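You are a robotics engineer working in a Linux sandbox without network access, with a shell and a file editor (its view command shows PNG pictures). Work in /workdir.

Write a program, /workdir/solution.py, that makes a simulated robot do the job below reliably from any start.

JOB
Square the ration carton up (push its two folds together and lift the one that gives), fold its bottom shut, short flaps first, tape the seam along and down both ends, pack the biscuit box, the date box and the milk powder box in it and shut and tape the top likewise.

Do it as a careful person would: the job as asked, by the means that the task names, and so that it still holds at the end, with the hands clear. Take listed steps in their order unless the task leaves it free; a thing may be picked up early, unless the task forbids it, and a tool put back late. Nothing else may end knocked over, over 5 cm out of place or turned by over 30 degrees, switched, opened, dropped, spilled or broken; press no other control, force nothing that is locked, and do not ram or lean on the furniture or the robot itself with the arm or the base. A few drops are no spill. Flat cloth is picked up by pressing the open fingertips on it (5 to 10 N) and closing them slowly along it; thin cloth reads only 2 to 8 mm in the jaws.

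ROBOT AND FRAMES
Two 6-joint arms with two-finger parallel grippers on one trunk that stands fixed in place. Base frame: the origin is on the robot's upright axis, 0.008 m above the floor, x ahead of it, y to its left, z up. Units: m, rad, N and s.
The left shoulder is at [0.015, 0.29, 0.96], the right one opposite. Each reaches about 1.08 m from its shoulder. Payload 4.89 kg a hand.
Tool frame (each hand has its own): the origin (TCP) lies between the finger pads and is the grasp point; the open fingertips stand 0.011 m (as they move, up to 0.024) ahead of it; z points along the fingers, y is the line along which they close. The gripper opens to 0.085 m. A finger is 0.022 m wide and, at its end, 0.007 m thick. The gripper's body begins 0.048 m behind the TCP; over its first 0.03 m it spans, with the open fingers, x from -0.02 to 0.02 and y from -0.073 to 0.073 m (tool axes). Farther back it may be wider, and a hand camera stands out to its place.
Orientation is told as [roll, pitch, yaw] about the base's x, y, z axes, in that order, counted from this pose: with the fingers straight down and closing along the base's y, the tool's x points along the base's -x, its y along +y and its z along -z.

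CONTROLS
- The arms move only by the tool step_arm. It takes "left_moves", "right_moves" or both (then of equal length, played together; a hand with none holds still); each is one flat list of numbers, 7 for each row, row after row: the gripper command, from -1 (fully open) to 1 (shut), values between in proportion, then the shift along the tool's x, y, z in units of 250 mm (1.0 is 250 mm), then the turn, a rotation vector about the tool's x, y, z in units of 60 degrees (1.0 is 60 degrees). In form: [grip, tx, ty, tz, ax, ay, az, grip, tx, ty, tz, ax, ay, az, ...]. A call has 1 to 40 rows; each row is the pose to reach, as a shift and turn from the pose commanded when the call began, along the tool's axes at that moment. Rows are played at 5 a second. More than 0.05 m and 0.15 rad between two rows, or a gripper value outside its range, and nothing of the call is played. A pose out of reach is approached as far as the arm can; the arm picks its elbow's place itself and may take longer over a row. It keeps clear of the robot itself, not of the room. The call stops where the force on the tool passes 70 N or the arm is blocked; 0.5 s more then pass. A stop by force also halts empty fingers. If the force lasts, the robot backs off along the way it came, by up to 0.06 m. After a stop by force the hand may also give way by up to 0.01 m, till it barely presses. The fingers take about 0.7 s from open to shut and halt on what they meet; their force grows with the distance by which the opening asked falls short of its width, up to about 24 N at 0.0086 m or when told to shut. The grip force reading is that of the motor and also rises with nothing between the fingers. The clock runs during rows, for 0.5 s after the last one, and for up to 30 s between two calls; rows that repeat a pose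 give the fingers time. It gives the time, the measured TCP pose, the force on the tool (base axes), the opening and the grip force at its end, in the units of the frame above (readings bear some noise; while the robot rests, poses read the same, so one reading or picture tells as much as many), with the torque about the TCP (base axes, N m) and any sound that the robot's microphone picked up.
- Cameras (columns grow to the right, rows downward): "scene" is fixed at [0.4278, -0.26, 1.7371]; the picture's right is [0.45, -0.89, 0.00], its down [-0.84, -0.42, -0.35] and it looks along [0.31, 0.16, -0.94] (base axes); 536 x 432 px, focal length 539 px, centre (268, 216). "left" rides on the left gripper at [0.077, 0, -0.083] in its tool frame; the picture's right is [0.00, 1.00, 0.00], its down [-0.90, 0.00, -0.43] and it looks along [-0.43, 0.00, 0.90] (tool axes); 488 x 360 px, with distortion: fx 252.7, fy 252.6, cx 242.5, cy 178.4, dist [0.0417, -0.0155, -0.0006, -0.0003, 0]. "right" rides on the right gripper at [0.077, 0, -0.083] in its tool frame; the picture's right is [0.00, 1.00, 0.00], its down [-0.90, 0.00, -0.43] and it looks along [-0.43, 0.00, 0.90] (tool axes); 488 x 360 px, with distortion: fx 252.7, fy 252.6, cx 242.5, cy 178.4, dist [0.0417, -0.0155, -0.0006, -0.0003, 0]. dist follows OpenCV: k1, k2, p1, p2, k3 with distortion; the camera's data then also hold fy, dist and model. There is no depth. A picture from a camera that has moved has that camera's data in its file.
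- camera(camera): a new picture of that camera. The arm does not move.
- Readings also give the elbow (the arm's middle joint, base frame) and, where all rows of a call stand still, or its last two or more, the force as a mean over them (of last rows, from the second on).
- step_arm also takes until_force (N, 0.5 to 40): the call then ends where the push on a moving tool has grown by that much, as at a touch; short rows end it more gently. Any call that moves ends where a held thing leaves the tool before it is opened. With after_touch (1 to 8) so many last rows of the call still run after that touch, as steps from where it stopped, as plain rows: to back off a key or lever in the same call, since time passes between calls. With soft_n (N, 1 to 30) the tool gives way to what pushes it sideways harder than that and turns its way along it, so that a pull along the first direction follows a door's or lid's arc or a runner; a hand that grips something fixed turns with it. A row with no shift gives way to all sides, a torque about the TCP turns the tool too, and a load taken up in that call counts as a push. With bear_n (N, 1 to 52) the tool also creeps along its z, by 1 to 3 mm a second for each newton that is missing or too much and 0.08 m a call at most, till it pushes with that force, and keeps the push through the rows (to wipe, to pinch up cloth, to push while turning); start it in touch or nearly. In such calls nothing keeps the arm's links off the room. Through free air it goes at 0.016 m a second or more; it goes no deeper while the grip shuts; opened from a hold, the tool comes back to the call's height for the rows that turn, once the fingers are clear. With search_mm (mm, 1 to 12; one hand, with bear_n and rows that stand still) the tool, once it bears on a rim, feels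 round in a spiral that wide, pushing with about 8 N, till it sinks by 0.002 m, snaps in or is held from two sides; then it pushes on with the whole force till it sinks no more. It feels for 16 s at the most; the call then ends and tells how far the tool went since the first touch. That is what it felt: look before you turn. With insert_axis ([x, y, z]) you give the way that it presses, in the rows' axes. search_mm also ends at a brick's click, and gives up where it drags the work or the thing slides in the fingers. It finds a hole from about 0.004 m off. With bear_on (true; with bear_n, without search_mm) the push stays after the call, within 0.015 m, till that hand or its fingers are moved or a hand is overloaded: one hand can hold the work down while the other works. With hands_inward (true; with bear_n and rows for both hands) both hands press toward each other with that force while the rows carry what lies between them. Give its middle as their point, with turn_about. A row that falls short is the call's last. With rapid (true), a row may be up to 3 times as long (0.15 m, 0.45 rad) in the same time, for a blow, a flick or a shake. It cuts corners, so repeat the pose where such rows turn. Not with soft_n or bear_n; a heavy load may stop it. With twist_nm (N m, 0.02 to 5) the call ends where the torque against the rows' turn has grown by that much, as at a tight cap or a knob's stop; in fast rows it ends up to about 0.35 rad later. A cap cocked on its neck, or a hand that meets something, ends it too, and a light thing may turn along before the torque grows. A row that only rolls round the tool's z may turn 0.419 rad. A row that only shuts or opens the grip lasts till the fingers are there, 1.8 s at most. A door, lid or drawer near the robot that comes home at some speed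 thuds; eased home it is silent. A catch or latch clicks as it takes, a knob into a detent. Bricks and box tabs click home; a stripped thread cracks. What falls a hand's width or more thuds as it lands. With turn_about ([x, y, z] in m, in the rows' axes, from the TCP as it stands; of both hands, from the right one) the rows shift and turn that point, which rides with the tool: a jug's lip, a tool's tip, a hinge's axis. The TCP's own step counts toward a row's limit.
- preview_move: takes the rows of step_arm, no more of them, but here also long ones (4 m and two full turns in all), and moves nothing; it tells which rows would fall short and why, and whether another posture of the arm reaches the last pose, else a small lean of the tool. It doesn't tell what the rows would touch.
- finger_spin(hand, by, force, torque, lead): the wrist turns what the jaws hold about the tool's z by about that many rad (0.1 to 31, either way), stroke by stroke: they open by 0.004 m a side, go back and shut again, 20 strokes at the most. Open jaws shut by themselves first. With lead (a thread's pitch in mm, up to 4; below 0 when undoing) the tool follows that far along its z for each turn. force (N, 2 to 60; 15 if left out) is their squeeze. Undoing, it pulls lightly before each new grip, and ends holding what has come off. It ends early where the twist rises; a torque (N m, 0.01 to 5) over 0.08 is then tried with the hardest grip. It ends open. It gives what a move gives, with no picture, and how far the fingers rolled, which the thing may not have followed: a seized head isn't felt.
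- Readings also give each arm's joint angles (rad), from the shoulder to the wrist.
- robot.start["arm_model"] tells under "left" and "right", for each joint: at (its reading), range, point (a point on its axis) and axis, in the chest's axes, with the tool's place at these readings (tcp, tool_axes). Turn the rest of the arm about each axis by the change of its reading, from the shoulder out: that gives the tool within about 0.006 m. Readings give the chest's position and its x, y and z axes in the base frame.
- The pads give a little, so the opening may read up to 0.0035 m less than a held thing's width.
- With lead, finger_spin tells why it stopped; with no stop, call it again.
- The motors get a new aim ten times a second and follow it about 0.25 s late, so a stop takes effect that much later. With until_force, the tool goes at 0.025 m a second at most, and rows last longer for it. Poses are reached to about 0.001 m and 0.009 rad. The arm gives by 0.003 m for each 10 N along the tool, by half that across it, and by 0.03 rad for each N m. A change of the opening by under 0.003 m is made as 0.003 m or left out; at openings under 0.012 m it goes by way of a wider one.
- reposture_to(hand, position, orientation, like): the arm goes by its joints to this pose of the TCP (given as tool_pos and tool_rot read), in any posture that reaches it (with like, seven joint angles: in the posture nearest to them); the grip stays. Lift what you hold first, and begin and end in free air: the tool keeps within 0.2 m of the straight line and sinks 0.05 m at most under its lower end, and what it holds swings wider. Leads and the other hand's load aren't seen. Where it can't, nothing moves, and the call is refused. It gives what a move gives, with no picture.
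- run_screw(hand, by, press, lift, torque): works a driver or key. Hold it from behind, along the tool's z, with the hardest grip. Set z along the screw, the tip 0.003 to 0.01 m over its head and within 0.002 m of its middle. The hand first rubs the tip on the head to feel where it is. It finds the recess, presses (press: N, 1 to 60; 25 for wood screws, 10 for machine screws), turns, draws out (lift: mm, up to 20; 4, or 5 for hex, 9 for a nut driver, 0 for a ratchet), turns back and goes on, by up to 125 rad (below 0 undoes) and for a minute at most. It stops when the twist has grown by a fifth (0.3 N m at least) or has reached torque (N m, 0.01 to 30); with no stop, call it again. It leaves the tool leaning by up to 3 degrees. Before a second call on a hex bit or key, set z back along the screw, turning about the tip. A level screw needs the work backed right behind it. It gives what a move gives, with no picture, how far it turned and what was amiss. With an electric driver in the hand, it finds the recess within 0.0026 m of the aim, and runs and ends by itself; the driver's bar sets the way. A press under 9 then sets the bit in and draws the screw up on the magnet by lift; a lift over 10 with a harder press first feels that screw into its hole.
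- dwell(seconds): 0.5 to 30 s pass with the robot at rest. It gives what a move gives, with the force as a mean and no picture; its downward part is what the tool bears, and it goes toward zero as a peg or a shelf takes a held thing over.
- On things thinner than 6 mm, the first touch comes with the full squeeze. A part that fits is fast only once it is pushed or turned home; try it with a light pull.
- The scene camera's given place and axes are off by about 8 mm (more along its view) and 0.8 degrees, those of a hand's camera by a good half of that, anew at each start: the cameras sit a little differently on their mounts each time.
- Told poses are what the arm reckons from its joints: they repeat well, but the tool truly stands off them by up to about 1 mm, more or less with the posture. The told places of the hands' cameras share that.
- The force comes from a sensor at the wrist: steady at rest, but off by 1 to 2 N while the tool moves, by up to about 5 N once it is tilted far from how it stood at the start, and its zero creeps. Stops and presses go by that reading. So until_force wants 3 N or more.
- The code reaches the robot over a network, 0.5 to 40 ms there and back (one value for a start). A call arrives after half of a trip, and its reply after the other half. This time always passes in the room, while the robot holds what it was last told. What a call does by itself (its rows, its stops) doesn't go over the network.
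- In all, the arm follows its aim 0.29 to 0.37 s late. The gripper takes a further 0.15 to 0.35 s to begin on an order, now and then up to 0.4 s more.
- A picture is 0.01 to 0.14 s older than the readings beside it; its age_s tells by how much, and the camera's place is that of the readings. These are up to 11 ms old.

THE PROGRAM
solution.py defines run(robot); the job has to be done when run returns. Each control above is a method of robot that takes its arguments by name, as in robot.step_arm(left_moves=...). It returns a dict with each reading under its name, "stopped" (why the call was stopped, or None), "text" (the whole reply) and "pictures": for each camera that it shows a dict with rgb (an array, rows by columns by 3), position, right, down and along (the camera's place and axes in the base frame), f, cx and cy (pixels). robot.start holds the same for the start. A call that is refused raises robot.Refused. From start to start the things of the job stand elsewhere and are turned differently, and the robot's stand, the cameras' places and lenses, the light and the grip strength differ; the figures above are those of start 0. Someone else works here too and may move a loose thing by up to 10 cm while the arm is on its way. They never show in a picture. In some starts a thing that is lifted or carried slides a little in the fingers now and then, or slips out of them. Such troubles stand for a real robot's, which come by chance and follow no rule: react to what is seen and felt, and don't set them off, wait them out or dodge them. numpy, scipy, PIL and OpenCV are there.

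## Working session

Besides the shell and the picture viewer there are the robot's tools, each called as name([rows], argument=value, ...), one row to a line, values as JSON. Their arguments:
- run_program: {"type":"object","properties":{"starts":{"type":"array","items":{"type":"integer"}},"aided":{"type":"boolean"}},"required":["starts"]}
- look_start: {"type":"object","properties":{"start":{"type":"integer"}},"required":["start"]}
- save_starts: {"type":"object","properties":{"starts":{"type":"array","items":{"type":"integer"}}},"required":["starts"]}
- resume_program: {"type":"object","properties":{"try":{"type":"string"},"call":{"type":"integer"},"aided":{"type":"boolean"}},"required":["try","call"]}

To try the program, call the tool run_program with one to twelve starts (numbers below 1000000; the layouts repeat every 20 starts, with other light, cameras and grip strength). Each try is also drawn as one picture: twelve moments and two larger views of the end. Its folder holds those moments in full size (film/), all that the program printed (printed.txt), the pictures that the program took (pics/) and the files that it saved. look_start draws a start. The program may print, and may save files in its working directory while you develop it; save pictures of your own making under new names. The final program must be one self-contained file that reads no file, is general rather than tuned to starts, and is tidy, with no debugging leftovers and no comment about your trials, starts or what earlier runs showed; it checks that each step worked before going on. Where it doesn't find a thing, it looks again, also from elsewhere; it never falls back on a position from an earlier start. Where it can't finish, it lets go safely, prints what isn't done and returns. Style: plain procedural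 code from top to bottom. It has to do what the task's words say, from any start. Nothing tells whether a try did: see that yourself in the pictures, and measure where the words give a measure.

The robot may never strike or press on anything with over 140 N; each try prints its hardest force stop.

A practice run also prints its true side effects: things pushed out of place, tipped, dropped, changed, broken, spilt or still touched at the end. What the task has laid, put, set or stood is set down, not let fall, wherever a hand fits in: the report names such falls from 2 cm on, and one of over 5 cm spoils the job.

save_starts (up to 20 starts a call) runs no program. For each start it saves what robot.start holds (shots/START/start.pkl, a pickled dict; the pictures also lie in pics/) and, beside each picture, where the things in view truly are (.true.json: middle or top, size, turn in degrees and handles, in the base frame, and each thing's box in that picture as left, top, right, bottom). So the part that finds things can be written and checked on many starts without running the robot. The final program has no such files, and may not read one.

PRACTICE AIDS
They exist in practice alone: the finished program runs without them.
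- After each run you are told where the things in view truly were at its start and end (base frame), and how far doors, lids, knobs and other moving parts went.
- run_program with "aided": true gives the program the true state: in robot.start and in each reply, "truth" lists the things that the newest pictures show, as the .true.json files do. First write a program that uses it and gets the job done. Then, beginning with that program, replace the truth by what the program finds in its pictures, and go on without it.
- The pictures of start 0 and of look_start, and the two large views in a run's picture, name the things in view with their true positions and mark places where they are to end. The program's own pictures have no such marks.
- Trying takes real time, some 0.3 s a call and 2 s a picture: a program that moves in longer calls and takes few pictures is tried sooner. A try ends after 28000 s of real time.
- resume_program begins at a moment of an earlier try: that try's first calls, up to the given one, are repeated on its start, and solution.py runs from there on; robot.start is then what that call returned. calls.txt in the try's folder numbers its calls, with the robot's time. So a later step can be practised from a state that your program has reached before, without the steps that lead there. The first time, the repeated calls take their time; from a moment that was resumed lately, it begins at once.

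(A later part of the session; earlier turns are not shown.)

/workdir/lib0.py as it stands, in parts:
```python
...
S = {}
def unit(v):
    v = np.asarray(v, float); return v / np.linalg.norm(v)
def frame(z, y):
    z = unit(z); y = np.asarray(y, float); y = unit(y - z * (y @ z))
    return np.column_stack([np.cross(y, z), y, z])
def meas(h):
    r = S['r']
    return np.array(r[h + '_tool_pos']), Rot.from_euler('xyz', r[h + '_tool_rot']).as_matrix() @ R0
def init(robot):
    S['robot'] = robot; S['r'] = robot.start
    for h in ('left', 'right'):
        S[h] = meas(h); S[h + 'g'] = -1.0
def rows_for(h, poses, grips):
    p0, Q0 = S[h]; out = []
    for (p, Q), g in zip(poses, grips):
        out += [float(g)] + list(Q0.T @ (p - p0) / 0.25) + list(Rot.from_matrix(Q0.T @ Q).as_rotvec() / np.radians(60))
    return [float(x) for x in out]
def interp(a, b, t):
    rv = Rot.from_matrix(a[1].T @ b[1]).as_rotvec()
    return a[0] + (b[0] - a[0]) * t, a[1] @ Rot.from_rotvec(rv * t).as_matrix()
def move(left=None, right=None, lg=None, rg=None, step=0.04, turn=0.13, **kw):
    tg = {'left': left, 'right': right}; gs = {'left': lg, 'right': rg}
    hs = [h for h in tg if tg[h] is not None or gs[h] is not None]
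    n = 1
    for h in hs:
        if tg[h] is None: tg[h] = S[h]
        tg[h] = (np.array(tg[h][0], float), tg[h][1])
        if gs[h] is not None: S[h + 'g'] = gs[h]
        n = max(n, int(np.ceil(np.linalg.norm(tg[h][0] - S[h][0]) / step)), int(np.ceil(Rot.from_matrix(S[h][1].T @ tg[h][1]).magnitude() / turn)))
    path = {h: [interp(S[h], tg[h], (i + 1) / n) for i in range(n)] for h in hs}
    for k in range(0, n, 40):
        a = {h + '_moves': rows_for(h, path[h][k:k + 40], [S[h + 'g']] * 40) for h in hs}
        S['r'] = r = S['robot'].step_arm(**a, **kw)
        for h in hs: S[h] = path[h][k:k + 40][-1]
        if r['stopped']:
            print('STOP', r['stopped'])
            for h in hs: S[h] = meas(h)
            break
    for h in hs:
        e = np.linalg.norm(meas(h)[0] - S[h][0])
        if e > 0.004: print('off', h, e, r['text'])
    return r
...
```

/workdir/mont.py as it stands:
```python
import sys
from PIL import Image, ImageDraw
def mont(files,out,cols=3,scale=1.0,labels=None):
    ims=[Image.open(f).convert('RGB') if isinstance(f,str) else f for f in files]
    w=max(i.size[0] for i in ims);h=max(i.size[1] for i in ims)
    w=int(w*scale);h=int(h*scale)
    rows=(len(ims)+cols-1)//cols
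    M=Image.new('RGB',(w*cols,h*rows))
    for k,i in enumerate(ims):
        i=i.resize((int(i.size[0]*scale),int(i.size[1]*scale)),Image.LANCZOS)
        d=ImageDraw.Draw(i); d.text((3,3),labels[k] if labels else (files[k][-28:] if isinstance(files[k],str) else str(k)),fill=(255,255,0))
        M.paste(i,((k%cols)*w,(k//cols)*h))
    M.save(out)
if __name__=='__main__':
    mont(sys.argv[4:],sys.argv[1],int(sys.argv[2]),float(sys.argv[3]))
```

View /workdir/v/a.png

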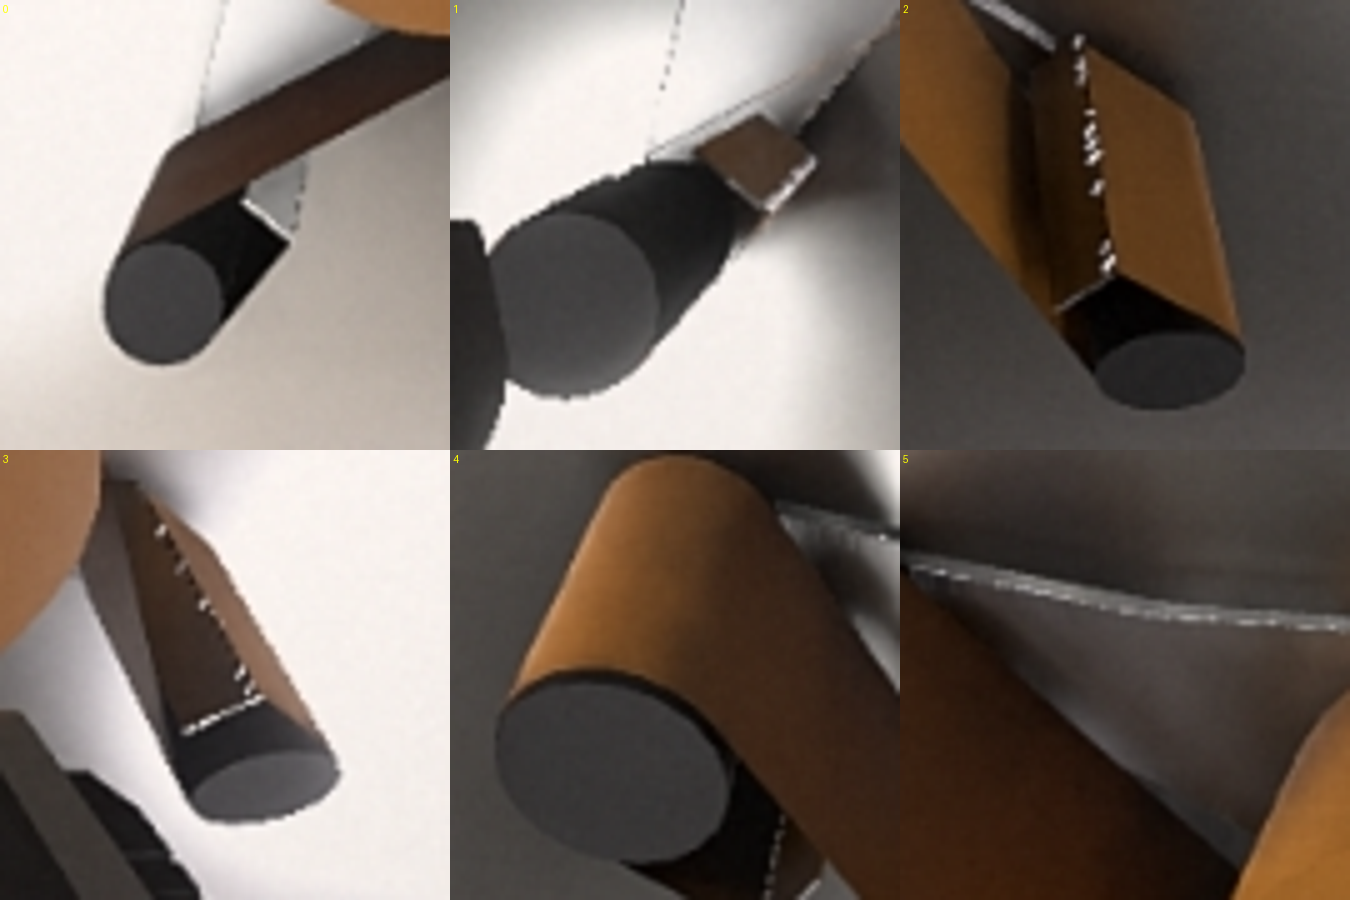

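```bash
cd /workdir; cat >> lib0.py <<'E'
np.set_printoptions(precision=4, suppress=True, linewidth=200)
UP = np.array([0, 0, 1.0])
LOG = open('log.txt', 'w')
def log(*a):
    print(*a, file=LOG); LOG.flush()
def gw(w):
    return float(np.clip(1 - 2 * w / 0.085, -1, 1))
def rot(axis, deg):
    return Rot.from_rotvec(unit(axis) * np.radians(deg)).as_matrix()
def play(left=None, right=None, **kw):
    path = {h: p for h, p in (('left', left), ('right', right)) if p is not None}
    n = len(list(path.values())[0])
    for k in range(0, n, 40):
        a = {h + '_moves': rows_for(h, path[h][k:k + 40], [S[h + 'g']] * 40) for h in path}
        S['r'] = r = S['robot'].step_arm(**a, **kw)
        for h in path: S[h] = path[h][k:k + 40][-1]
        if r['stopped']:
            log('STOP', r['stopped'])
            for h in path: S[h] = meas(h)
            break
    return r
def truth(r=None):
    return {t['name'].replace('ration carton ', ''): t for t in (r or S['r']).get('truth', [])}
def st(tag='', cam=None):
    r = S['r']; T = truth(S['robot'].camera(camera=cam) if cam else r)
    ab = lambda n: ''.join(w[0] for w in n.split())
    c = T.get('ration carton', {})
    extra = [l for l in r['text'].split('\n') if not any(l.startswith(k) for k in ('time', 'left_', 'right_', 'chest', 'left joints', 'right joints'))]
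    log(tag, 't=%.1f' % r['time_s'], 'FL', r['left_wrist_force'], 'FR', r['right_wrist_force'], ' '.join('%s=%.0f' % (ab(n), t['now']) for n, t in sorted(T.items()) if 'now' in t), c.get('centre'), c.get('yaw'), c.get('tilt'), extra or '')
E
cat lib0.py > solution.py; cat >> solution.py <<'E'
def run(robot):
    init(robot)
    T = truth()
    c = np.array(T['ration carton']['centre']); ex = np.array(T['back wall']['pivot']) - c; ex[2] = 0; ex = unit(ex); ey = np.cross(UP, ex)
    c[2] = T['ration carton']['foot_top_z'][0]
    QL = frame(rot(ey, -40) @ -UP, -ey)
    QR = lambda a: frame(rot(ey, a) @ -UP, -ey)
    log(QL, QR(20))
    move(left=(c - 0.14 * ex + 0.15 * UP, frame(rot(ey, -40) @ -UP, ey)), right=(c + 0.32 * ex + 0.15 * UP, QR(20)), lg=gw(0.05), rg=gw(0.05)); st('over', 'scene')
    QL = S['left'][1]
    move(left=(c - 0.15 * ex + 0.04 * UP, QL), right=(c + 0.32 * ex + 0.04 * UP, QR(20))); st('low')
    for h in ('left', 'right'):
        r = move(**{h: (S[h][0] - 0.03 * UP, S[h][1])}, step=0.002, until_force=4); log(r['text']); 
        move(**{h: (S[h][0] + 0.003 * UP, S[h][1])}); log(meas(h)[0] - S[h][0]); st('up')
    move(left=(S['left'][0] + 0.009 * ex, QL)); st('l in')
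    r = move(right=(S['right'][0] - 0.03 * ex, QR(20)), step=0.002, until_force=5); st('touch', 'scene')
    log(meas('left')[0] - c, meas('right')[0] - c)
    c1 = np.array(truth()['ration carton']['centre'])
    piv = c1 + 0.12 * ex
    p0, Q0 = S['right']
    fold = lambda a: piv + 0.17 * (np.cos(np.radians(a)) * ex + np.sin(np.radians(a)) * UP)
    off = Q0.T @ (fold(2.5) - p0); log('off', off)
    def pose(a):
        Q = QR(np.interp(a, [0, 30, 90, 130], [20, 10, -30, -40]))
        o = off + [0, 0, np.interp(a, [0, 30, 60], [0, 0, -0.012])]
        return fold(a) - Q @ o, Q
    prev = 2.5
    for a in [10, 20, 40, 60, 80, 90, 100, 110, 100, 90, 80, 70, 60, 50]:
        play(right=[pose(x) for x in np.linspace(prev, a, 6)[1:]]); prev = a
        st('a=%d' % a, 'scene' if a in (40, 90, 110, 50) else None)
    for i in range(3):
        S['r'] = robot.dwell(seconds=5); st('dwell')
E
```

```text
(no output)
```

run_program(starts=[3], aided=true)

```text
start 3: the program ran to its end; ended at 54 s after 32 calls; force stops 0; side effects: none; picture: runs/004_start3/film.png
truly, at the start (base frame, m): ration carton middle [0.533, -0.178, 0.745], turned -82.0 degrees; biscuit box middle [0.33, 0.141, 0.761], turned 74.0 degrees; ration carton inside top [0.488, -0.184, 0.832], turned -82.0 degrees; date box middle [0.465, 0.098, 0.759], turned 60.0 degrees; milk powder box middle [0.633, 0.176, 0.763], turned -163.0 degrees; ration carton back top flap middle [0.65, -0.332, 0.755], turned to 0.0 degrees (shut 90.0, open 0.0); ration carton back wall middle [0.558, -0.346, 0.755], turned to 178.0 degrees (shut 90.0, open 0.0); leaflet middle [0.853, -0.134, 0.876], turned -77.0 degrees; ration carton front top flap middle [0.625, -0.164, 0.745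], turned to 0.0 degrees (shut 90.0, open 0.0); ration carton left top flap middle [0.616, -0.13, 0.752], turned to 0.0 degrees (shut 90.0, open 0.0); red tape gun middle [0.635, -0.539, 0.772], turned 13.0 degrees; ration carton back bottom flap middle [0.465, -0.36, 0.755], turned to 0.0 degrees (shut 90.0, open 0.0); ration carton left wall middle [0.527, -0.143, 0.752], turned to 2.0 degrees (shut 90.0, open 0.0); ration carton front bottom flap middle [0.44, -0.192, 0.745], turned to 0.0 degrees (shut 90.0, open 0.0); ration carton left bottom flap middle [0.438, -0.156, 0.752], turned to 0.0 degrees (shut 90.0, open 0.0)
truly, at the end (base frame, m): ration carton middle [0.533, -0.178, 0.745], turned -82.0 degrees; biscuit box middle [0.33, 0.141, 0.761], turned 74.0 degrees; ration carton inside top [0.488, -0.184, 0.832], turned -82.0 degrees; date box middle [0.465, 0.098, 0.759], turned 60.0 degrees; milk powder box middle [0.633, 0.176, 0.763], turned -163.0 degrees; ration carton left wall middle [0.527, -0.143, 0.752], turned to 2.0 degrees (shut 90.0, open 0.0); ration carton left top flap middle [0.616, -0.13, 0.752], turned to 0.0 degrees (shut 90.0, open 0.0); ration carton left bottom flap middle [0.438, -0.156, 0.752], turned to 0.0 degrees (shut 90.0, open 0.0); ration carton back wall middle [0.558, -0.346, 0.755], turned to 178.0 degrees (shut 90.0, open 0.0); ration carton front top flap middle [0.625, -0.164, 0.745], turned to 0.0 degrees (shut 90.0, open 0.0); ration carton front bottom flap middle [0.44, -0.192, 0.745], turned to 0.0 degrees (shut 90.0, open 0.0); ration carton right top flap middle [0.652, -0.367, 0.748], turned to -0.0 degrees (shut 90.0, open 0.0); ration carton back top flap middle [0.65, -0.332, 0.755], turned to 0.0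 degrees (shut 90.0, open 0.0); ration carton back bottom flap middle [0.465, -0.36, 0.755], turned to 0.0 degrees (shut 90.0, open 0.0); red tape gun middle [0.637, -0.54, 0.772], turned 13.0 degrees; leaflet middle [0.853, -0.134, 0.876], turned -77.0 degrees
truly, parts that move: ration carton back top flap turns from 90 (shut) to 0 (open) degrees: 0 at the start, 0 to 0 on the way, 0 at the end; ration carton back wall turns from 90 (shut) to 0 (open) degrees: 178 at the start, 178 to 178 on the way, 178 at the end; ration carton front top flap turns from 90 (shut) to 0 (open) degrees: 0 at the start, 0 to 0 on the way, 0 at the end; ration carton left top flap turns from 90 (shut) to 0 (open) degrees: 0 at the start, 0 to 0 on the way, 0 at the end; ration carton back bottom flap turns from 90 (shut) to 0 (open) degrees: 0 at the start, 0 to 0 on the way, 0 at the end; ration carton left wall turns from 90 (shut) to 0 (open) degrees: 2 at the start, 2 to 2 on the way, 2 at the end; ration carton front bottom flap turns from 90 (shut) to 0 (open) degrees: 0 at the start, 0 to 0 on the way, 0 at the end; ration carton left bottom flap turns from 90 (shut) to 0 (open) degrees: 0 at the start, 0 to 0 on the way, 0 at the end
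STOP stopped in row 11 (left hand): the force on the tool changed by as much as was asked; the commanded pose now lies on the row's line, as far along as the tool got
STOP stopped in row 3 (right hand): the force on the tool changed by as much as was asked; the commanded pose now lies on the row's line, as far along as the tool got
```

```bash
cd /workdir; grep -v '^left_\|^right_\|^chest\|joints allow' runs/004_start3/log.txt | cut -c1-260 | head -30;  python3 mont.py v/a.png 2 1 runs/004_start3/film/0[24]*
```

```text
[[ 0.1113 -0.9894  0.0934]
 [-0.7579 -0.1453 -0.636 ]
 [ 0.6428 -0.     -0.766 ]] [[ 0.1365 -0.9894 -0.0497]
 [-0.9297 -0.1453  0.3384]
 [-0.342   0.     -0.9397]]
over t=3.4 FL [-2.5, 0.0, -0.4] FR [0.3, -0.6, 0.5] bbf=0 btf=0 bw=178 fbf=0 ftf=0 lbf=0 ltf=0 lw=2 [0.533, -0.178, 0.745] -82.0 0 
low t=4.7 FL [-2.0, -0.7, 0.4] FR [1.1, -0.4, 1.0] bbf=0 btf=0 bw=178 fbf=0 ftf=0 lbf=0 ltf=0 lw=2 [0.533, -0.178, 0.745] -82.0 0 
time_s: 7.4
stopped in row 11 (left hand): the force on the tool changed by as much as was asked; the commanded pose now lies on the row's line, as far along as the tool got
[ 0.0001 -0.0001  0.0001]
up t=8.2 FL [-2.7, 0.7, -0.9] FR [0.4, -0.1, 1.3] bbf=0 btf=0 bw=178 fbf=0 ftf=0 lbf=0 ltf=0 lw=2 [0.533, -0.178, 0.745] -82.0 0 
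time_s: 9.3
stopped in row 3 (right hand): the force on the tool changed by as much as was asked; the commanded pose now lies on the row's line, as far along as the tool got
[0. 0. 0.]
up t=10.1 FL [-3.1, 0.3, -0.7] FR [0.0, -0.3, 1.0] bbf=0 btf=0 bw=178 fbf=0 ftf=0 lbf=0 ltf=0 lw=2 [0.533, -0.178, 0.745] -82.0 0 
l in t=11.0 FL [-1.8, 0.4, 0.1] FR [-0.1, -0.3, 1.0] bbf=0 btf=0 bw=178 fbf=0 ftf=0 lbf=0 ltf=0 lw=2 [0.533, -0.178, 0.745] -82.0 0 
touch t=14.8 FL [-2.0, 0.4, 0.0] FR [0.4, -0.8, 0.8] bbf=0 btf=0 bw=178 fbf=0 ftf=0 lbf=0 ltf=0 lw=2 [0.533, -0.178, 0.745] -82.0 0 
[-0.0205  0.1397  0.0267] [ 0.0423 -0.2867  0.0434]
off [ 0.0111 -0.0001  0.0319]
a=10 t=16.4 FL [-1.9, 0.2, 0.0] FR [0.6, -0.2, 0.1] bbf=0 btf=0 bw=178 fbf=0 ftf=0 lbf=0 ltf=0 lw=2 [0.533, -0.178, 0.745] -82.0 0 
a=20 t=18.0 FL [-1.9, 0.2, 0.0] FR [0.6, -0.4, -0.2] bbf=0 btf=0 bw=178 fbf=0 ftf=0 lbf=0 ltf=0 lw=2 [0.533, -0.178, 0.745] -82.0 0 
a=40 t=19.7 FL [-1.8, 0.2, -0.3] FR [0.4, 0.1, -0.4] bbf=0 btf=0 bw=178 fbf=0 ftf=0 lbf=0 ltf=0 lw=2 [0.533, -0.178, 0.745] -82.0 0 
a=60 t=21.3 FL [-1.8, 0.2, -0.3] FR [0.6, -0.4, -0.7] bbf=0 btf=0 bw=178 fbf=0 ftf=0 lbf=0 ltf=0 lw=2 [0.533, -0.178, 0.745] -82.0 0 
a=80 t=22.9 FL [-1.9, 0.1, -0.1] FR [0.5, -0.4, -0.8] bbf=0 btf=0 bw=178 fbf=0 ftf=0 lbf=0 ltf=0 lw=2 [0.533, -0.178, 0.745] -82.0 0 
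a=90 t=24.5 FL [-2.0, 0.2, -0.1] FR [0.4, -0.7, -0.3] bbf=0 btf=0 bw=178 fbf=0 ftf=0 lbf=0 ltf=0 lw=2 [0.533, -0.178, 0.745] -82.0 0 
a=100 t=26.2 FL [-2.0, 0.2, -0.2] FR [-0.1, 0.1, -0.5] bbf=0 btf=0 bw=178 fbf=0 ftf=0 lbf=0 ltf=0 lw=2 [0.533, -0.178, 0.745] -82.0 0 
a=110 t=27.8 FL [-2.1, 0.2, -0.3] FR [0.1, 0.1, -0.9] bbf=0 btf=0 bw=178 fbf=0 ftf=0 lbf=0 ltf=0 lw=2 [0.533, -0.178, 0.745] -82.0 0 
a=100 t=29.4 FL [-1.9, 0.1, -0.3] FR [0.0, 0.1, -0.4] bbf=0 btf=0 bw=178 fbf=0 ftf=0 lbf=0 ltf=0 lw=2 [0.533, -0.178, 0.745] -82.0 0 
a=90 t=31.1 FL [-2.0, 0.0, -0.5] FR [0.3, 0.0, -0.7] bbf=0 btf=0 bw=178 fbf=0 ftf=0 lbf=0 ltf=0 lw=2 [0.533, -0.178, 0.745] -82.0 0 
a=80 t=32.7 FL [-1.9, 0.2, -0.3] FR [0.9, -0.2, -0.6] bbf=0 btf=0 bw=178 fbf=0 ftf=0 lbf=0 ltf=0 lw=2 [0.533, -0.178, 0.745] -82.0 0 
```

View /workdir/v/a.png

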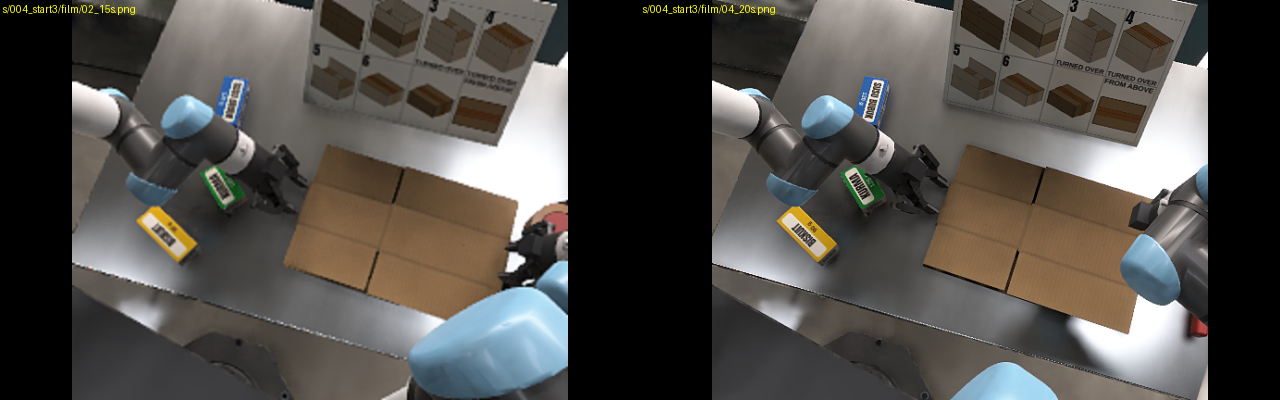

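```bash
cd /workdir; cat > ortho.py <<'E'
import numpy as np, cv2, pickle, json
from PIL import Image
from mont import mont
def proj(pic,P):
    d=P-pic['position']; z=d@pic['along']; x=d@pic['right']/z; y=d@pic['down']/z
    if 'dist' in pic:
        k1,k2,p1,p2,k3=pic['dist']; r2=np.minimum(x*x+y*y,3); s=1+k1*r2+k2*r2**2+k3*r2**3
        x,y=x*s+2*p1*x*y+p2*(r2+2*x*x), y*s+p1*(r2+2*y*y)+2*p2*x*y
    return np.stack([pic['f']*x+pic['cx'],pic.get('fy',pic['f'])*y+pic['cy']],-1)
def ortho(pic,z,x0=0,x1=1.35,y0=-0.95,y1=0.65,res=0.004):
    X,Y=np.meshgrid(np.arange(x1,x0,-res),np.arange(y1,y0,-res),indexing='ij')
    uv=proj(pic,np.stack([X,Y,np.full_like(X,z)],-1)).astype(np.float32)
    return cv2.remap(pic['rgb'],uv[...,0],uv[...,1],cv2.INTER_LINEAR)
def truths(s):
    T={}
    for c in ('scene','left','right'):
        for t in json.load(open(f'shots/{s}/pics/000_{c}.true.json'))['things']: T.setdefault(t['name'],t)
    return T
def loadpic(f):
    d=json.load(open(f[:-4]+'.json')); d={k:(np.array(v) if isinstance(v,list) else v) for k,v in d.items()}; d['rgb']=np.array(Image.open(f).convert('RGB')); return d
if __name__=='__main__':
    ims=[]
    for s in range(20):
        d=pickle.load(open(f'shots/{s}/start.pkl','rb')); T=truths(s)
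        z=T['biscuit box']['foot_top_z'][0]
        im=ortho(d['pictures']['scene'],z)
        px=lambda p:(int((0.65-p[1])/0.004),int((1.35-p[0])/0.004))
        for n in('leaflet','red tape gun'):
            if n in T:
                t=T[n];a=np.radians(t['yaw']);u=np.array([np.cos(a),np.sin(a)])*t['size'][0]/2;v=np.array([-np.sin(a),np.cos(a)])*t['size'][1]/2;c=np.array(t['centre'][:2])
                cv2.polylines(im,[np.array([px(c+u+v),px(c+u-v),px(c-u-v),px(c-u+v)])],True,(0,255,0))
        for y in(-.42,.42): cv2.circle(im,px((0.06,y)),5,(255,0,0),-1)
        ims.append(Image.fromarray(im)); p=d['pictures']['scene']; print(s,p['position'],p['along'],p['f'],d['left_tool_pos'],d['right_tool_pos'])
    mont(ims,'v/a.png',5,1)
E
python3 ortho.py
```

```text
0 [ 0.4278 -0.26    1.7371] [ 0.3095  0.156  -0.938 ] 538.9 [0.5496, 0.1091, 0.9738] [0.5835, -0.4159, 0.9786]
1 [ 2.0060e-01 -2.0000e-04  1.7288e+00] [ 0.2466 -0.2466 -0.9372] 499.4 [0.5603, 0.0213, 1.0384] [0.5585, -0.4967, 1.0022]
2 [ 0.4184 -0.1515  1.6996] [ 0.2923  0.0178 -0.9562] 492.2 [0.5379, 0.1573, 1.0369] [0.6459, -0.3628, 1.0779]
3 [ 0.2293 -0.2448  1.743 ] [ 0.3025  0.1542 -0.9406] 571.5 [0.5344, 0.1676, 1.0028] [0.6745, -0.3057, 1.0587]
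4 [ 0.149  -0.1148  1.8073] [ 0.3003  0.0363 -0.9532] 383.7 [0.6118, 0.2945, 1.056] [0.6137, -0.2573, 1.0441]
5 [0.1903 0.1242 1.719 ] [ 0.3669 -0.1236 -0.922 ] 550.2 [0.6349, 0.295, 1.0388] [0.6472, -0.2652, 1.0194]
6 [0.4978 0.062  1.7121] [ 0.2777 -0.1452 -0.9496] 525.8 [0.5935, 0.158, 0.9963] [0.623, -0.2939, 1.0361]
7 [0.2543 0.1588 1.6873] [ 0.3105 -0.1454 -0.9394] 494.0 [0.6549, 0.3001, 1.0025] [0.6416, -0.2877, 1.014]
8 [ 0.2801 -0.0963  1.7803] [ 0.297  -0.0278 -0.9545] 575.9 [0.5952, 0.1894, 0.9967] [0.6217, -0.422, 1.0842]
9 [0.4536 0.0397 1.744 ] [ 0.2174 -0.0507 -0.9748] 482.6 [0.7302, 0.2829, 0.9828] [0.7189, -0.3023, 1.0027]
10 [ 0.3915 -0.1579  1.7534] [ 0.1512  0.0457 -0.9874] 454.5 [0.6703, 0.2251, 0.9713] [0.5964, -0.4047, 0.9937]
11 [0.6413 0.0758 1.7715] [ 0.1117 -0.2377 -0.9649] 450.8 [0.5492, 0.1133, 1.0314] [0.613, -0.4113, 1.0736]
12 [ 0.0928 -0.0893  2.0749] [ 0.348   0.0158 -0.9374] 593.5 [0.6887, 0.2602, 0.9999] [0.6011, -0.3235, 1.0659]
13 [ 0.0418 -0.0429  2.0798] [ 0.2751 -0.0246 -0.9611] 593.5 [0.5707, 0.2085, 1.0649] [0.5418, -0.3309, 1.0252]
14 [ 0.3042 -0.2996  1.7455] [ 0.2582  0.0612 -0.9641] 490.2 [0.5479, 0.1185, 1.03] [0.5632, -0.4426, 1.0845]
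15 [ 0.2023 -0.0356  1.7467] [ 0.3521 -0.0619 -0.9339] 583.1 [0.6256, 0.1753, 1.0306] [0.5421, -0.3525, 1.047]
16 [ 0.1637 -0.0353  1.7518] [ 0.3276 -0.088  -0.9407] 497.4 [0.5483, 0.1166, 1.0784] [0.5394, -0.4225, 0.9922]
17 [ 0.1947 -0.0602  1.7189] [ 0.295  -0.0502 -0.9542] 530.3 [0.6458, 0.1449, 1.0203] [0.5076, -0.3539, 0.9907]
18 [0.2477 0.0566 1.7799] [ 0.2569  0.0312 -0.9659] 452.1 [0.6878, 0.4009, 1.0329] [0.5331, -0.1744, 1.0555]
19 [ 0.1643 -0.1815  1.726 ] [ 0.3609  0.0495 -0.9313] 560.4 [0.6497, 0.1992, 1.0128] [0.6069, -0.3649, 1.0125]
```

View /workdir/v/a.png

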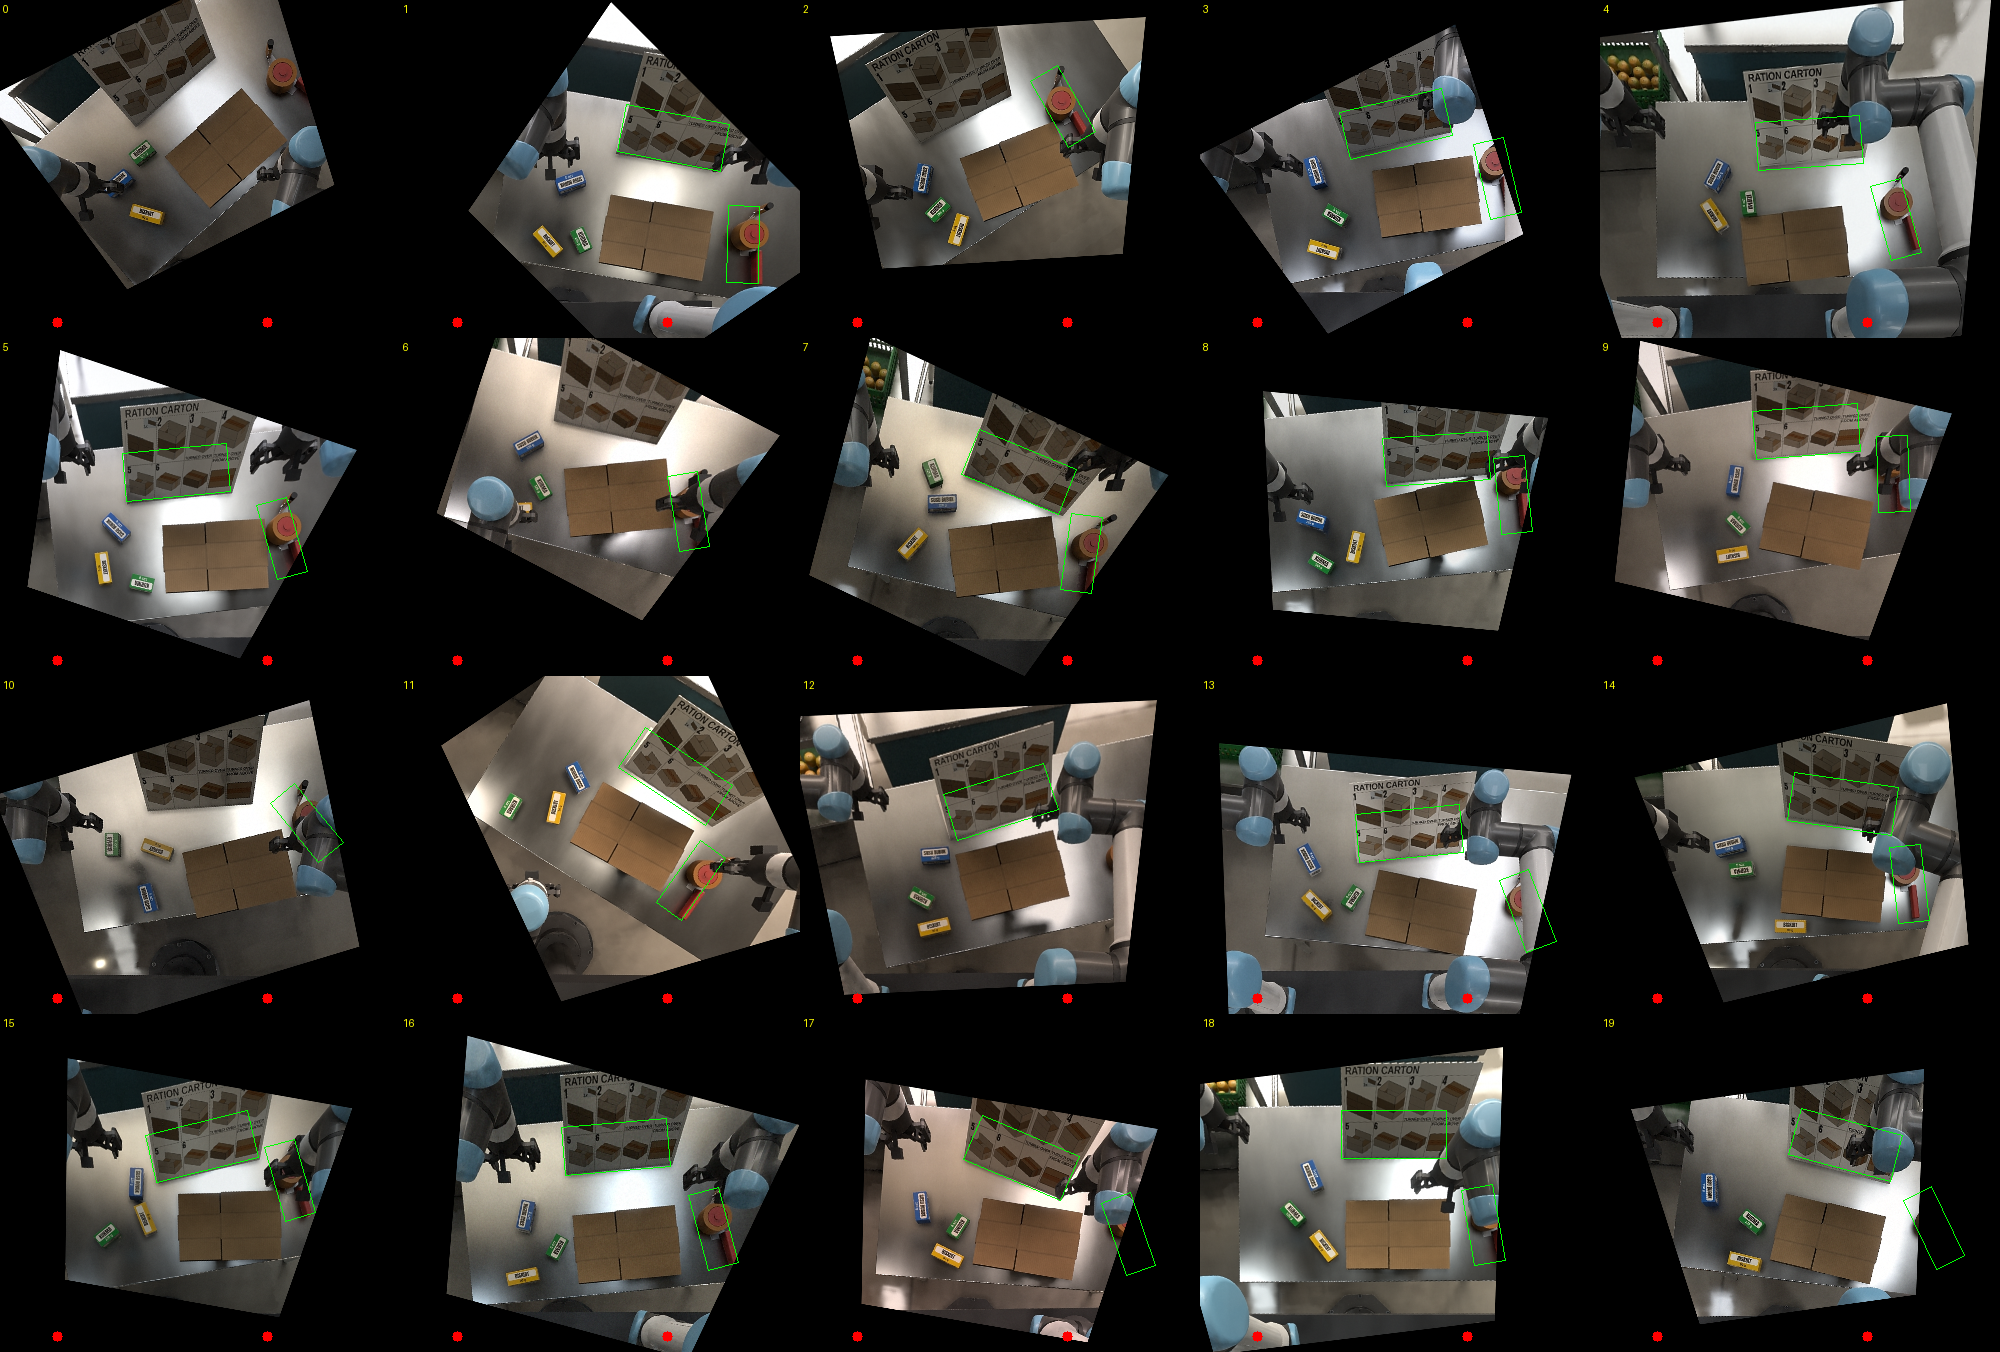

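run_program(starts=[16], aided=true)

```text
start 16: the program ran to its end; ended at 55 s after 32 calls; force stops 0; side effects: none; picture: runs/005_start16/film.png
truly, at the start (base frame, m): ration carton middle [0.419, -0.167, 0.742], turned -85.0 degrees; biscuit box middle [0.298, 0.154, 0.758], turned -78.0 degrees; ration carton inside top [0.375, -0.171, 0.829], turned -85.0 degrees; date box middle [0.413, 0.021, 0.756], turned 152.0 degrees; milk powder box middle [0.532, 0.141, 0.76], turned -12.0 degrees; ration carton back top flap middle [0.529, -0.327, 0.752], turned to 0.0 degrees (shut 90.0, open 0.0); ration carton back wall middle [0.435, -0.336, 0.752], turned to 178.0 degrees (shut 90.0, open 0.0); red tape gun middle [0.49, -0.603, 0.769], turned 15.0 degrees; ration carton back bottom flap middle [0.342, -0.345, 0.752], turned to 0.0 degrees (shut 90.0, open 0.0); ration carton front top flap middle [0.512, -0.158, 0.742], turned to 0.0 degrees (shut 90.0, open 0.0); leaflet middle [0.819, -0.214, 0.873], turned -85.0 degrees; ration carton left top flap middle [0.505, -0.124, 0.749], turned to 0.0 degrees (shut 90.0, open 0.0); ration carton left wall middle [0.416, -0.132, 0.749], turned to 2.0 degrees (shut 90.0, open 0.0); ration carton front bottom flap middle [0.326, -0.176, 0.742], turned to 0.0 degrees (shut 90.0, open 0.0); ration carton left bottom flap middle [0.326, -0.141, 0.749], turned to 0.0 degrees (shut 90.0, open 0.0)
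truly, at the end (base frame, m): ration carton middle [0.418, -0.149, 0.742], turned -85.0 degrees; biscuit box middle [0.298, 0.154, 0.758], turned -78.0 degrees; ration carton inside top [0.373, -0.154, 0.829], turned -85.0 degrees; date box middle [0.414, 0.021, 0.756], turned 151.0 degrees; milk powder box middle [0.532, 0.141, 0.76], turned -12.0 degrees; ration carton left wall middle [0.415, -0.114, 0.749], turned to 2.0 degrees (shut 90.0, open 0.0); ration carton left top flap middle [0.504, -0.106, 0.749], turned to 0.0 degrees (shut 90.0, open 0.0); ration carton left bottom flap middle [0.325, -0.123, 0.749], turned to 0.0 degrees (shut 90.0, open 0.0); ration carton right wall middle [0.437, -0.354, 0.745], turned to 2.0 degrees (shut 90.0, open 0.0); ration carton back wall middle [0.434, -0.318, 0.752], turned to 178.0 degrees (shut 90.0, open 0.0); ration carton front top flap middle [0.511, -0.141, 0.742], turned to 0.0 degrees (shut 90.0, open 0.0); ration carton front bottom flap middle [0.324, -0.158, 0.742], turned to 0.0 degrees (shut 90.0, open 0.0); ration carton right bottom flap middle [0.348, -0.362, 0.745], turned to -0.0 degrees (shut 90.0, open 0.0); ration carton right top flap middle [0.527, -0.345, 0.745], turned to -0.0 degrees (shut 90.0, open 0.0); ration carton back bottom flap middle [0.34, -0.327, 0.752], turned to 0.0 degrees (shut 90.0, open 0.0); ration carton back top flap middle [0.527, -0.31, 0.752], turned to 0.0 degrees (shut 90.0, open 0.0)
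truly, parts that move: ration carton back top flap turns from 90 (shut) to 0 (open) degrees: 0 at the start, 0 to 0 on the way, 0 at the end; ration carton back wall turns from 90 (shut) to 0 (open) degrees: 178 at the start, 178 to 178 on the way, 178 at the end; ration carton back bottom flap turns from 90 (shut) to 0 (open) degrees: 0 at the start, 0 to 0 on the way, 0 at the end; ration carton front top flap turns from 90 (shut) to 0 (open) degrees: 0 at the start, 0 to 0 on the way, 0 at the end; ration carton left top flap turns from 90 (shut) to 0 (open) degrees: 0 at the start, 0 to 0 on the way, 0 at the end; ration carton left wall turns from 90 (shut) to 0 (open) degrees: 2 at the start, 2 to 2 on the way, 2 at the end; ration carton front bottom flap turns from 90 (shut) to 0 (open) degrees: 0 at the start, 0 to 0 on the way, 0 at the end; ration carton left bottom flap turns from 90 (shut) to 0 (open) degrees: 0 at the start, 0 to 0 on the way, 0 at the end
off left 0.01235506519131092 time_s: 4.7
left_tool_pos: [0.407, -0.0181, 0.7921]
left_tool_rot: [0.051, -0.719, -1.511]
left_wrist_force: [2.9, -3.0, 33.4]
left_ft_torque: [-0.03, -1.01, 0.05]
left_grip_width: 0.0528
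left_gripper_force: 6.0
left_joint angles: [0.393, 0.578, 0.0, 2.347, 3.341, 0.965, -0.969]
left_elbow: [0.272, 0.3247, 1.3159]
right_tool_pos: [0.4498, -0.4853, 0.78]
right_tool_rot: [0.002, -0.351, 1.663]
right_wrist_force: [0.5, -0.8, -0.5]
right_ft_torque: [0.11, 0.06, -0.01]
right_grip_width: 0.0504
right_gripper_force: 0.1
right_joint angles: [-0.677, 0.258, 0.0, 2.354, 2.363, 1.323, -2.374]
right_elbow: [0.1489, -0.4828, 1.3711]
left joints allow a turn about the tool's z of: [2.094, -4.014]
right joints allow a turn about the tool's z of: [5.411, -0.524]
chest position: [-0.0004, -0.0001, 0.96]
chest axes: [[1.0, 0.0, 0.0002], [0.0, 1.0, 0.0001], [-0.0002, -0.0001, 1.0]]
STOP stopped in row 3 (left hand): the force on the tool changed by as much as was asked; the commanded pose now lies on the row's line, as far along as the tool got
STOP stopped in row 10 (right hand): the force on the tool changed by as much as was asked; the commanded pose now lies on the row's line, as far along as the tool got
```

```bash
cd /workdir; python3 - <<'E'
s=open('lib0.py').read()
s=s.replace("print('STOP', r['stopped'])","log('STOP', r['stopped'][:90])").replace("print('off', h, e, r['text'])","log('off', h, e, r[h+'_wrist_force'], r[h+'_joint angles'])")
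s+='''
def yawv(d):
    return np.array([np.cos(np.radians(d)), np.sin(np.radians(d)), 0])
def shift_box(name, to, yaw):
    t = truth(S['robot'].start)[name]; p = np.array(t['centre']) + 0.008 * UP
    y = yawv(t['yaw'] + 90); y = y if y[1] > 0 else -y
    Q = frame(-UP, y)
    move(left=(p + 0.1 * UP, Q), lg=-1); move(left=(p, Q), step=0.02)
    r = move(lg=gw(t['size'][1] - 0.003)); log('grip', r['left_grip_width'], r['left_gripper_force'])
    move(left=(p + 0.1 * UP, Q)); Q = frame(-UP, yawv(yaw + 90)); p = np.array([to[0], to[1], p[2]])
    r = move(left=(p + 0.1 * UP, Q)); log('grip', r['left_grip_width'], r['left_gripper_force'], r['left_wrist_force']); move(left=(p, Q), step=0.02); move(lg=-1); move(left=(p + 0.15 * UP, Q))
'''
open('lib0.py','w').write(s)
b=open('solution.py').read(); b=b[b.index('def run('):]
b=b.replace("    QL = frame(rot(ey, -40) @ -UP, -ey)\n","    shift_box('date box',(0.65,0.2),0)\n").replace("    log(QL, QR(20))\n","").replace("log(r['text']); ","log(meas(h)[0]-c)")
open('e1.py','w').write(b)
E
cat lib0.py e1.py > solution.py
```

```text
(no output)
```

run_program(starts=[16], aided=true)

```text
start 16: the program ran to its end; ended at 70 s after 40 calls; force stops 0; side effects: ration carton left is still touched; picture: runs/006_start16/film.png
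truly, at the start (base frame, m): ration carton middle [0.419, -0.167, 0.742], turned -85.0 degrees; biscuit box middle [0.298, 0.154, 0.758], turned -78.0 degrees; ration carton inside top [0.375, -0.171, 0.829], turned -85.0 degrees; date box middle [0.413, 0.021, 0.756], turned 152.0 degrees; milk powder box middle [0.532, 0.141, 0.76], turned -12.0 degrees; ration carton back top flap middle [0.529, -0.327, 0.752], turned to 0.0 degrees (shut 90.0, open 0.0); ration carton back wall middle [0.435, -0.336, 0.752], turned to 178.0 degrees (shut 90.0, open 0.0); red tape gun middle [0.49, -0.603, 0.769], turned 15.0 degrees; ration carton back bottom flap middle [0.342, -0.345, 0.752], turned to 0.0 degrees (shut 90.0, open 0.0); ration carton front top flap middle [0.512, -0.158, 0.742], turned to 0.0 degrees (shut 90.0, open 0.0); leaflet middle [0.819, -0.214, 0.873], turned -85.0 degrees; ration carton left top flap middle [0.505, -0.124, 0.749], turned to 0.0 degrees (shut 90.0, open 0.0); ration carton left wall middle [0.416, -0.132, 0.749], turned to 2.0 degrees (shut 90.0, open 0.0); ration carton front bottom flap middle [0.326, -0.176, 0.742], turned to 0.0 degrees (shut 90.0, open 0.0); ration carton left bottom flap middle [0.326, -0.141, 0.749], turned to 0.0 degrees (shut 90.0, open 0.0)
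truly, at the end (base frame, m): ration carton middle [0.418, -0.153, 0.742], turned -84.0 degrees; biscuit box middle [0.298, 0.154, 0.758], turned -78.0 degrees; ration carton inside top [0.373, -0.157, 0.829], turned -84.0 degrees; date box middle [0.65, 0.2, 0.756], turned 180.0 degrees; milk powder box middle [0.532, 0.141, 0.76], turned -12.0 degrees; ration carton left wall middle [0.414, -0.118, 0.749], turned to 2.0 degrees (shut 90.0, open 0.0); ration carton left bottom flap middle [0.325, -0.127, 0.749], turned to 0.0 degrees (shut 90.0, open 0.0); ration carton left top flap middle [0.504, -0.109, 0.749], turned to 0.0 degrees (shut 90.0, open 0.0); ration carton right wall middle [0.438, -0.357, 0.745], turned to 2.0 degrees (shut 90.0, open 0.0); ration carton back wall middle [0.434, -0.322, 0.752], turned to 178.0 degrees (shut 90.0, open 0.0); ration carton front bottom flap middle [0.324, -0.162, 0.742], turned to -0.0 degrees (shut 90.0, open 0.0); ration carton front top flap middle [0.511, -0.144, 0.742], turned to -0.0 degrees (shut 90.0, open 0.0); ration carton right bottom flap middle [0.348, -0.366, 0.745], turned to -0.0 degrees (shut 90.0, open 0.0); ration carton right top flap middle [0.527, -0.348, 0.745], turned to -0.0 degrees (shut 90.0, open 0.0); ration carton back bottom flap middle [0.341, -0.331, 0.752], turned to 0.0 degrees (shut 90.0, open 0.0); ration carton back top flap middle [0.528, -0.313, 0.752], turned to 0.0 degrees (shut 90.0, open 0.0)
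truly, parts that move: ration carton back top flap turns from 90 (shut) to 0 (open) degrees: 0 at the start, 0 to 0 on the way, 0 at the end; ration carton back wall turns from 90 (shut) to 0 (open) degrees: 178 at the start, 178 to 178 on the way, 178 at the end; ration carton back bottom flap turns from 90 (shut) to 0 (open) degrees: 0 at the start, 0 to 0 on the way, 0 at the end; ration carton front top flap turns from 90 (shut) to 0 (open) degrees: 0 at the start, 0 to 0 on the way, -0 at the end; ration carton left top flap turns from 90 (shut) to 0 (open) degrees: 0 at the start, 0 to 0 on the way, 0 at the end; ration carton left wall turns from 90 (shut) to 0 (open) degrees: 2 at the start, 2 to 2 on the way, 2 at the end; ration carton front bottom flap turns from 90 (shut) to 0 (open) degrees: 0 at the start, 0 to 0 on the way, -0 at the end; ration carton left bottom flap turns from 90 (shut) to 0 (open) degrees: 0 at the start, 0 to 0 on the way, 0 at the end
```

```bash
cd /workdir; cat > last.sh <<'E'
#!/bin/bash
ls -d /workdir/runs/* | sort | tail -1
E
chmod +x last.sh; d=$(./last.sh); cut -c1-220 $d/log.txt | sed -E 's/ [a-z]{2}f=-?0//g'; python3 mont.py v/a.png 3 1 $(ls $d/pics/*scene.png | tail -5)
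```

```text
grip 0.0536 6.5
grip 0.0536 6.6 [-0.3, -0.3, -1.7]
over t=16.7 FL [-0.8, 1.1, 0.9] FR [0.4, 0.0, 0.1] bw=178 lw=2 [0.419, -0.167, 0.742] -85.0 0 
low t=18.0 FL [-0.9, 1.7, 1.9] FR [0.5, 0.5, 0.3] bw=178 lw=2 [0.419, -0.167, 0.742] -85.0 0 
STOP stopped in row 11 (left hand): the force on the tool changed by as much as was asked; the 
[-0.0148  0.1494  0.0235]
[0.0002 0.0001 0.0001]
up t=21.6 FL [-1.3, 1.0, 1.1] FR [-0.3, 0.7, 0.4] bw=178 lw=2 [0.419, -0.167, 0.742] -85.0 0 
STOP stopped in row 11 (right hand): the force on the tool changed by as much as was asked; the
[ 0.031  -0.3187  0.024 ]
[0.0001 0.0001 0.    ]
up t=25.2 FL [-1.3, 1.2, 1.2] FR [-0.5, -0.1, 0.3] bw=178 lw=2 [0.419, -0.167, 0.742] -85.0 0 
l in t=26.0 FL [-1.6, 1.1, 1.3] FR [-0.4, 0.0, 0.4] bw=178 lw=2 [0.419, -0.167, 0.742] -85.0 0 
STOP stopped in row 15 (right hand): the force on the tool changed by as much as was asked; the
touch t=29.8 FL [-1.4, 2.4, 2.3] FR [-0.1, 0.0, 0.3] bw=178 lw=2 [0.418, -0.152, 0.742] -84.0 0 ["stopped in row 15 (right hand): the force on the tool changed by as much as was asked;
[-0.014   0.1417  0.0279] [ 0.0284 -0.2912  0.0274]
off [-0.0105 -0.0002  0.023 ]
a=10 t=31.5 FL [-1.4, 1.7, 2.0] FR [0.3, 0.1, -0.3] bw=178 lw=2 [0.418, -0.152, 0.742] -84.0 0 
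a=20 t=33.2 FL [-1.8, 2.2, 1.8] FR [0.1, 0.2, -0.4] bw=178 lw=2 [0.418, -0.153, 0.742] -84.0 0 
a=40 t=34.8 FL [-1.6, 1.6, 1.4] FR [-0.3, 0.1, 0.1] bw=178 lw=2 [0.418, -0.153, 0.742] -84.0 0 
a=60 t=36.5 FL [-1.6, 1.7, 1.4] FR [-0.6, -0.5, -0.1] bw=178 lw=2 [0.418, -0.153, 0.742] -84.0 0 
a=80 t=38.1 FL [-1.4, 1.7, 1.3] FR [-1.2, -0.3, 0.5] bw=178 lw=2 [0.418, -0.153, 0.742] -84.0 0 
a=90 t=39.8 FL [-1.5, 1.7, 1.4] FR [-0.8, -0.4, 0.6] bw=178 lw=2 [0.418, -0.153, 0.742] -84.0 0 
a=100 t=41.5 FL [-1.4, 1.6, 1.4] FR [-0.4, -0.4, 0.4] bw=178 lw=2 [0.418, -0.153, 0.742] -84.0 0 
a=110 t=43.1 FL [-1.6, 1.6, 1.3] FR [-1.0, 0.1, 0.2] bw=178 lw=2 [0.418, -0.153, 0.742] -84.0 0 
a=100 t=44.8 FL [-1.6, 1.6, 1.7] FR [-1.0, 0.4, 0.1] bw=178 lw=2 [0.418, -0.153, 0.742] -84.0 0 
a=90 t=46.4 FL [-1.6, 1.8, 1.3] FR [-0.7, 0.4, -0.4] bw=178 lw=2 [0.418, -0.153, 0.742] -84.0 0 
a=80 t=48.1 FL [-1.4, 1.9, 1.4] FR [-0.6, 0.7, 0.3] bw=178 lw=2 [0.418, -0.153, 0.742] -84.0 0 
a=70 t=49.8 FL [-1.5, 2.1, 1.3] FR [-1.0, 0.3, 0.8] bw=178 lw=2 [0.418, -0.153, 0.742] -84.0 0 
a=60 t=51.4 FL [-1.4, 1.7, 1.5] FR [-0.8, -0.1, 0.4] bw=178 lw=2 [0.418, -0.153, 0.742] -84.0 0 
a=50 t=53.0 FL [-1.5, 2.0, 1.5] FR [0.2, 0.2, 0.5] bw=178 lw=2 [0.418, -0.153, 0.742] -84.0 0 
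dwell t=58.6 FL [-1.5, 1.7, 1.5] FR [0.1, 0.3, 0.4] bw=178 lw=2 [0.418, -0.153, 0.742] -84.0 0 
dwell t=64.1 FL [-1.6, 1.6, 1.4] FR [0.2, 0.2, 0.6] bw=178 lw=2 [0.418, -0.153, 0.742] -84.0 0 
dwell t=69.6 FL [-1.6, 1.7, 1.5] FR [0.2, 0.1, 0.4] bw=178 lw=2 [0.418, -0.153, 0.742] -84.0 0 
```

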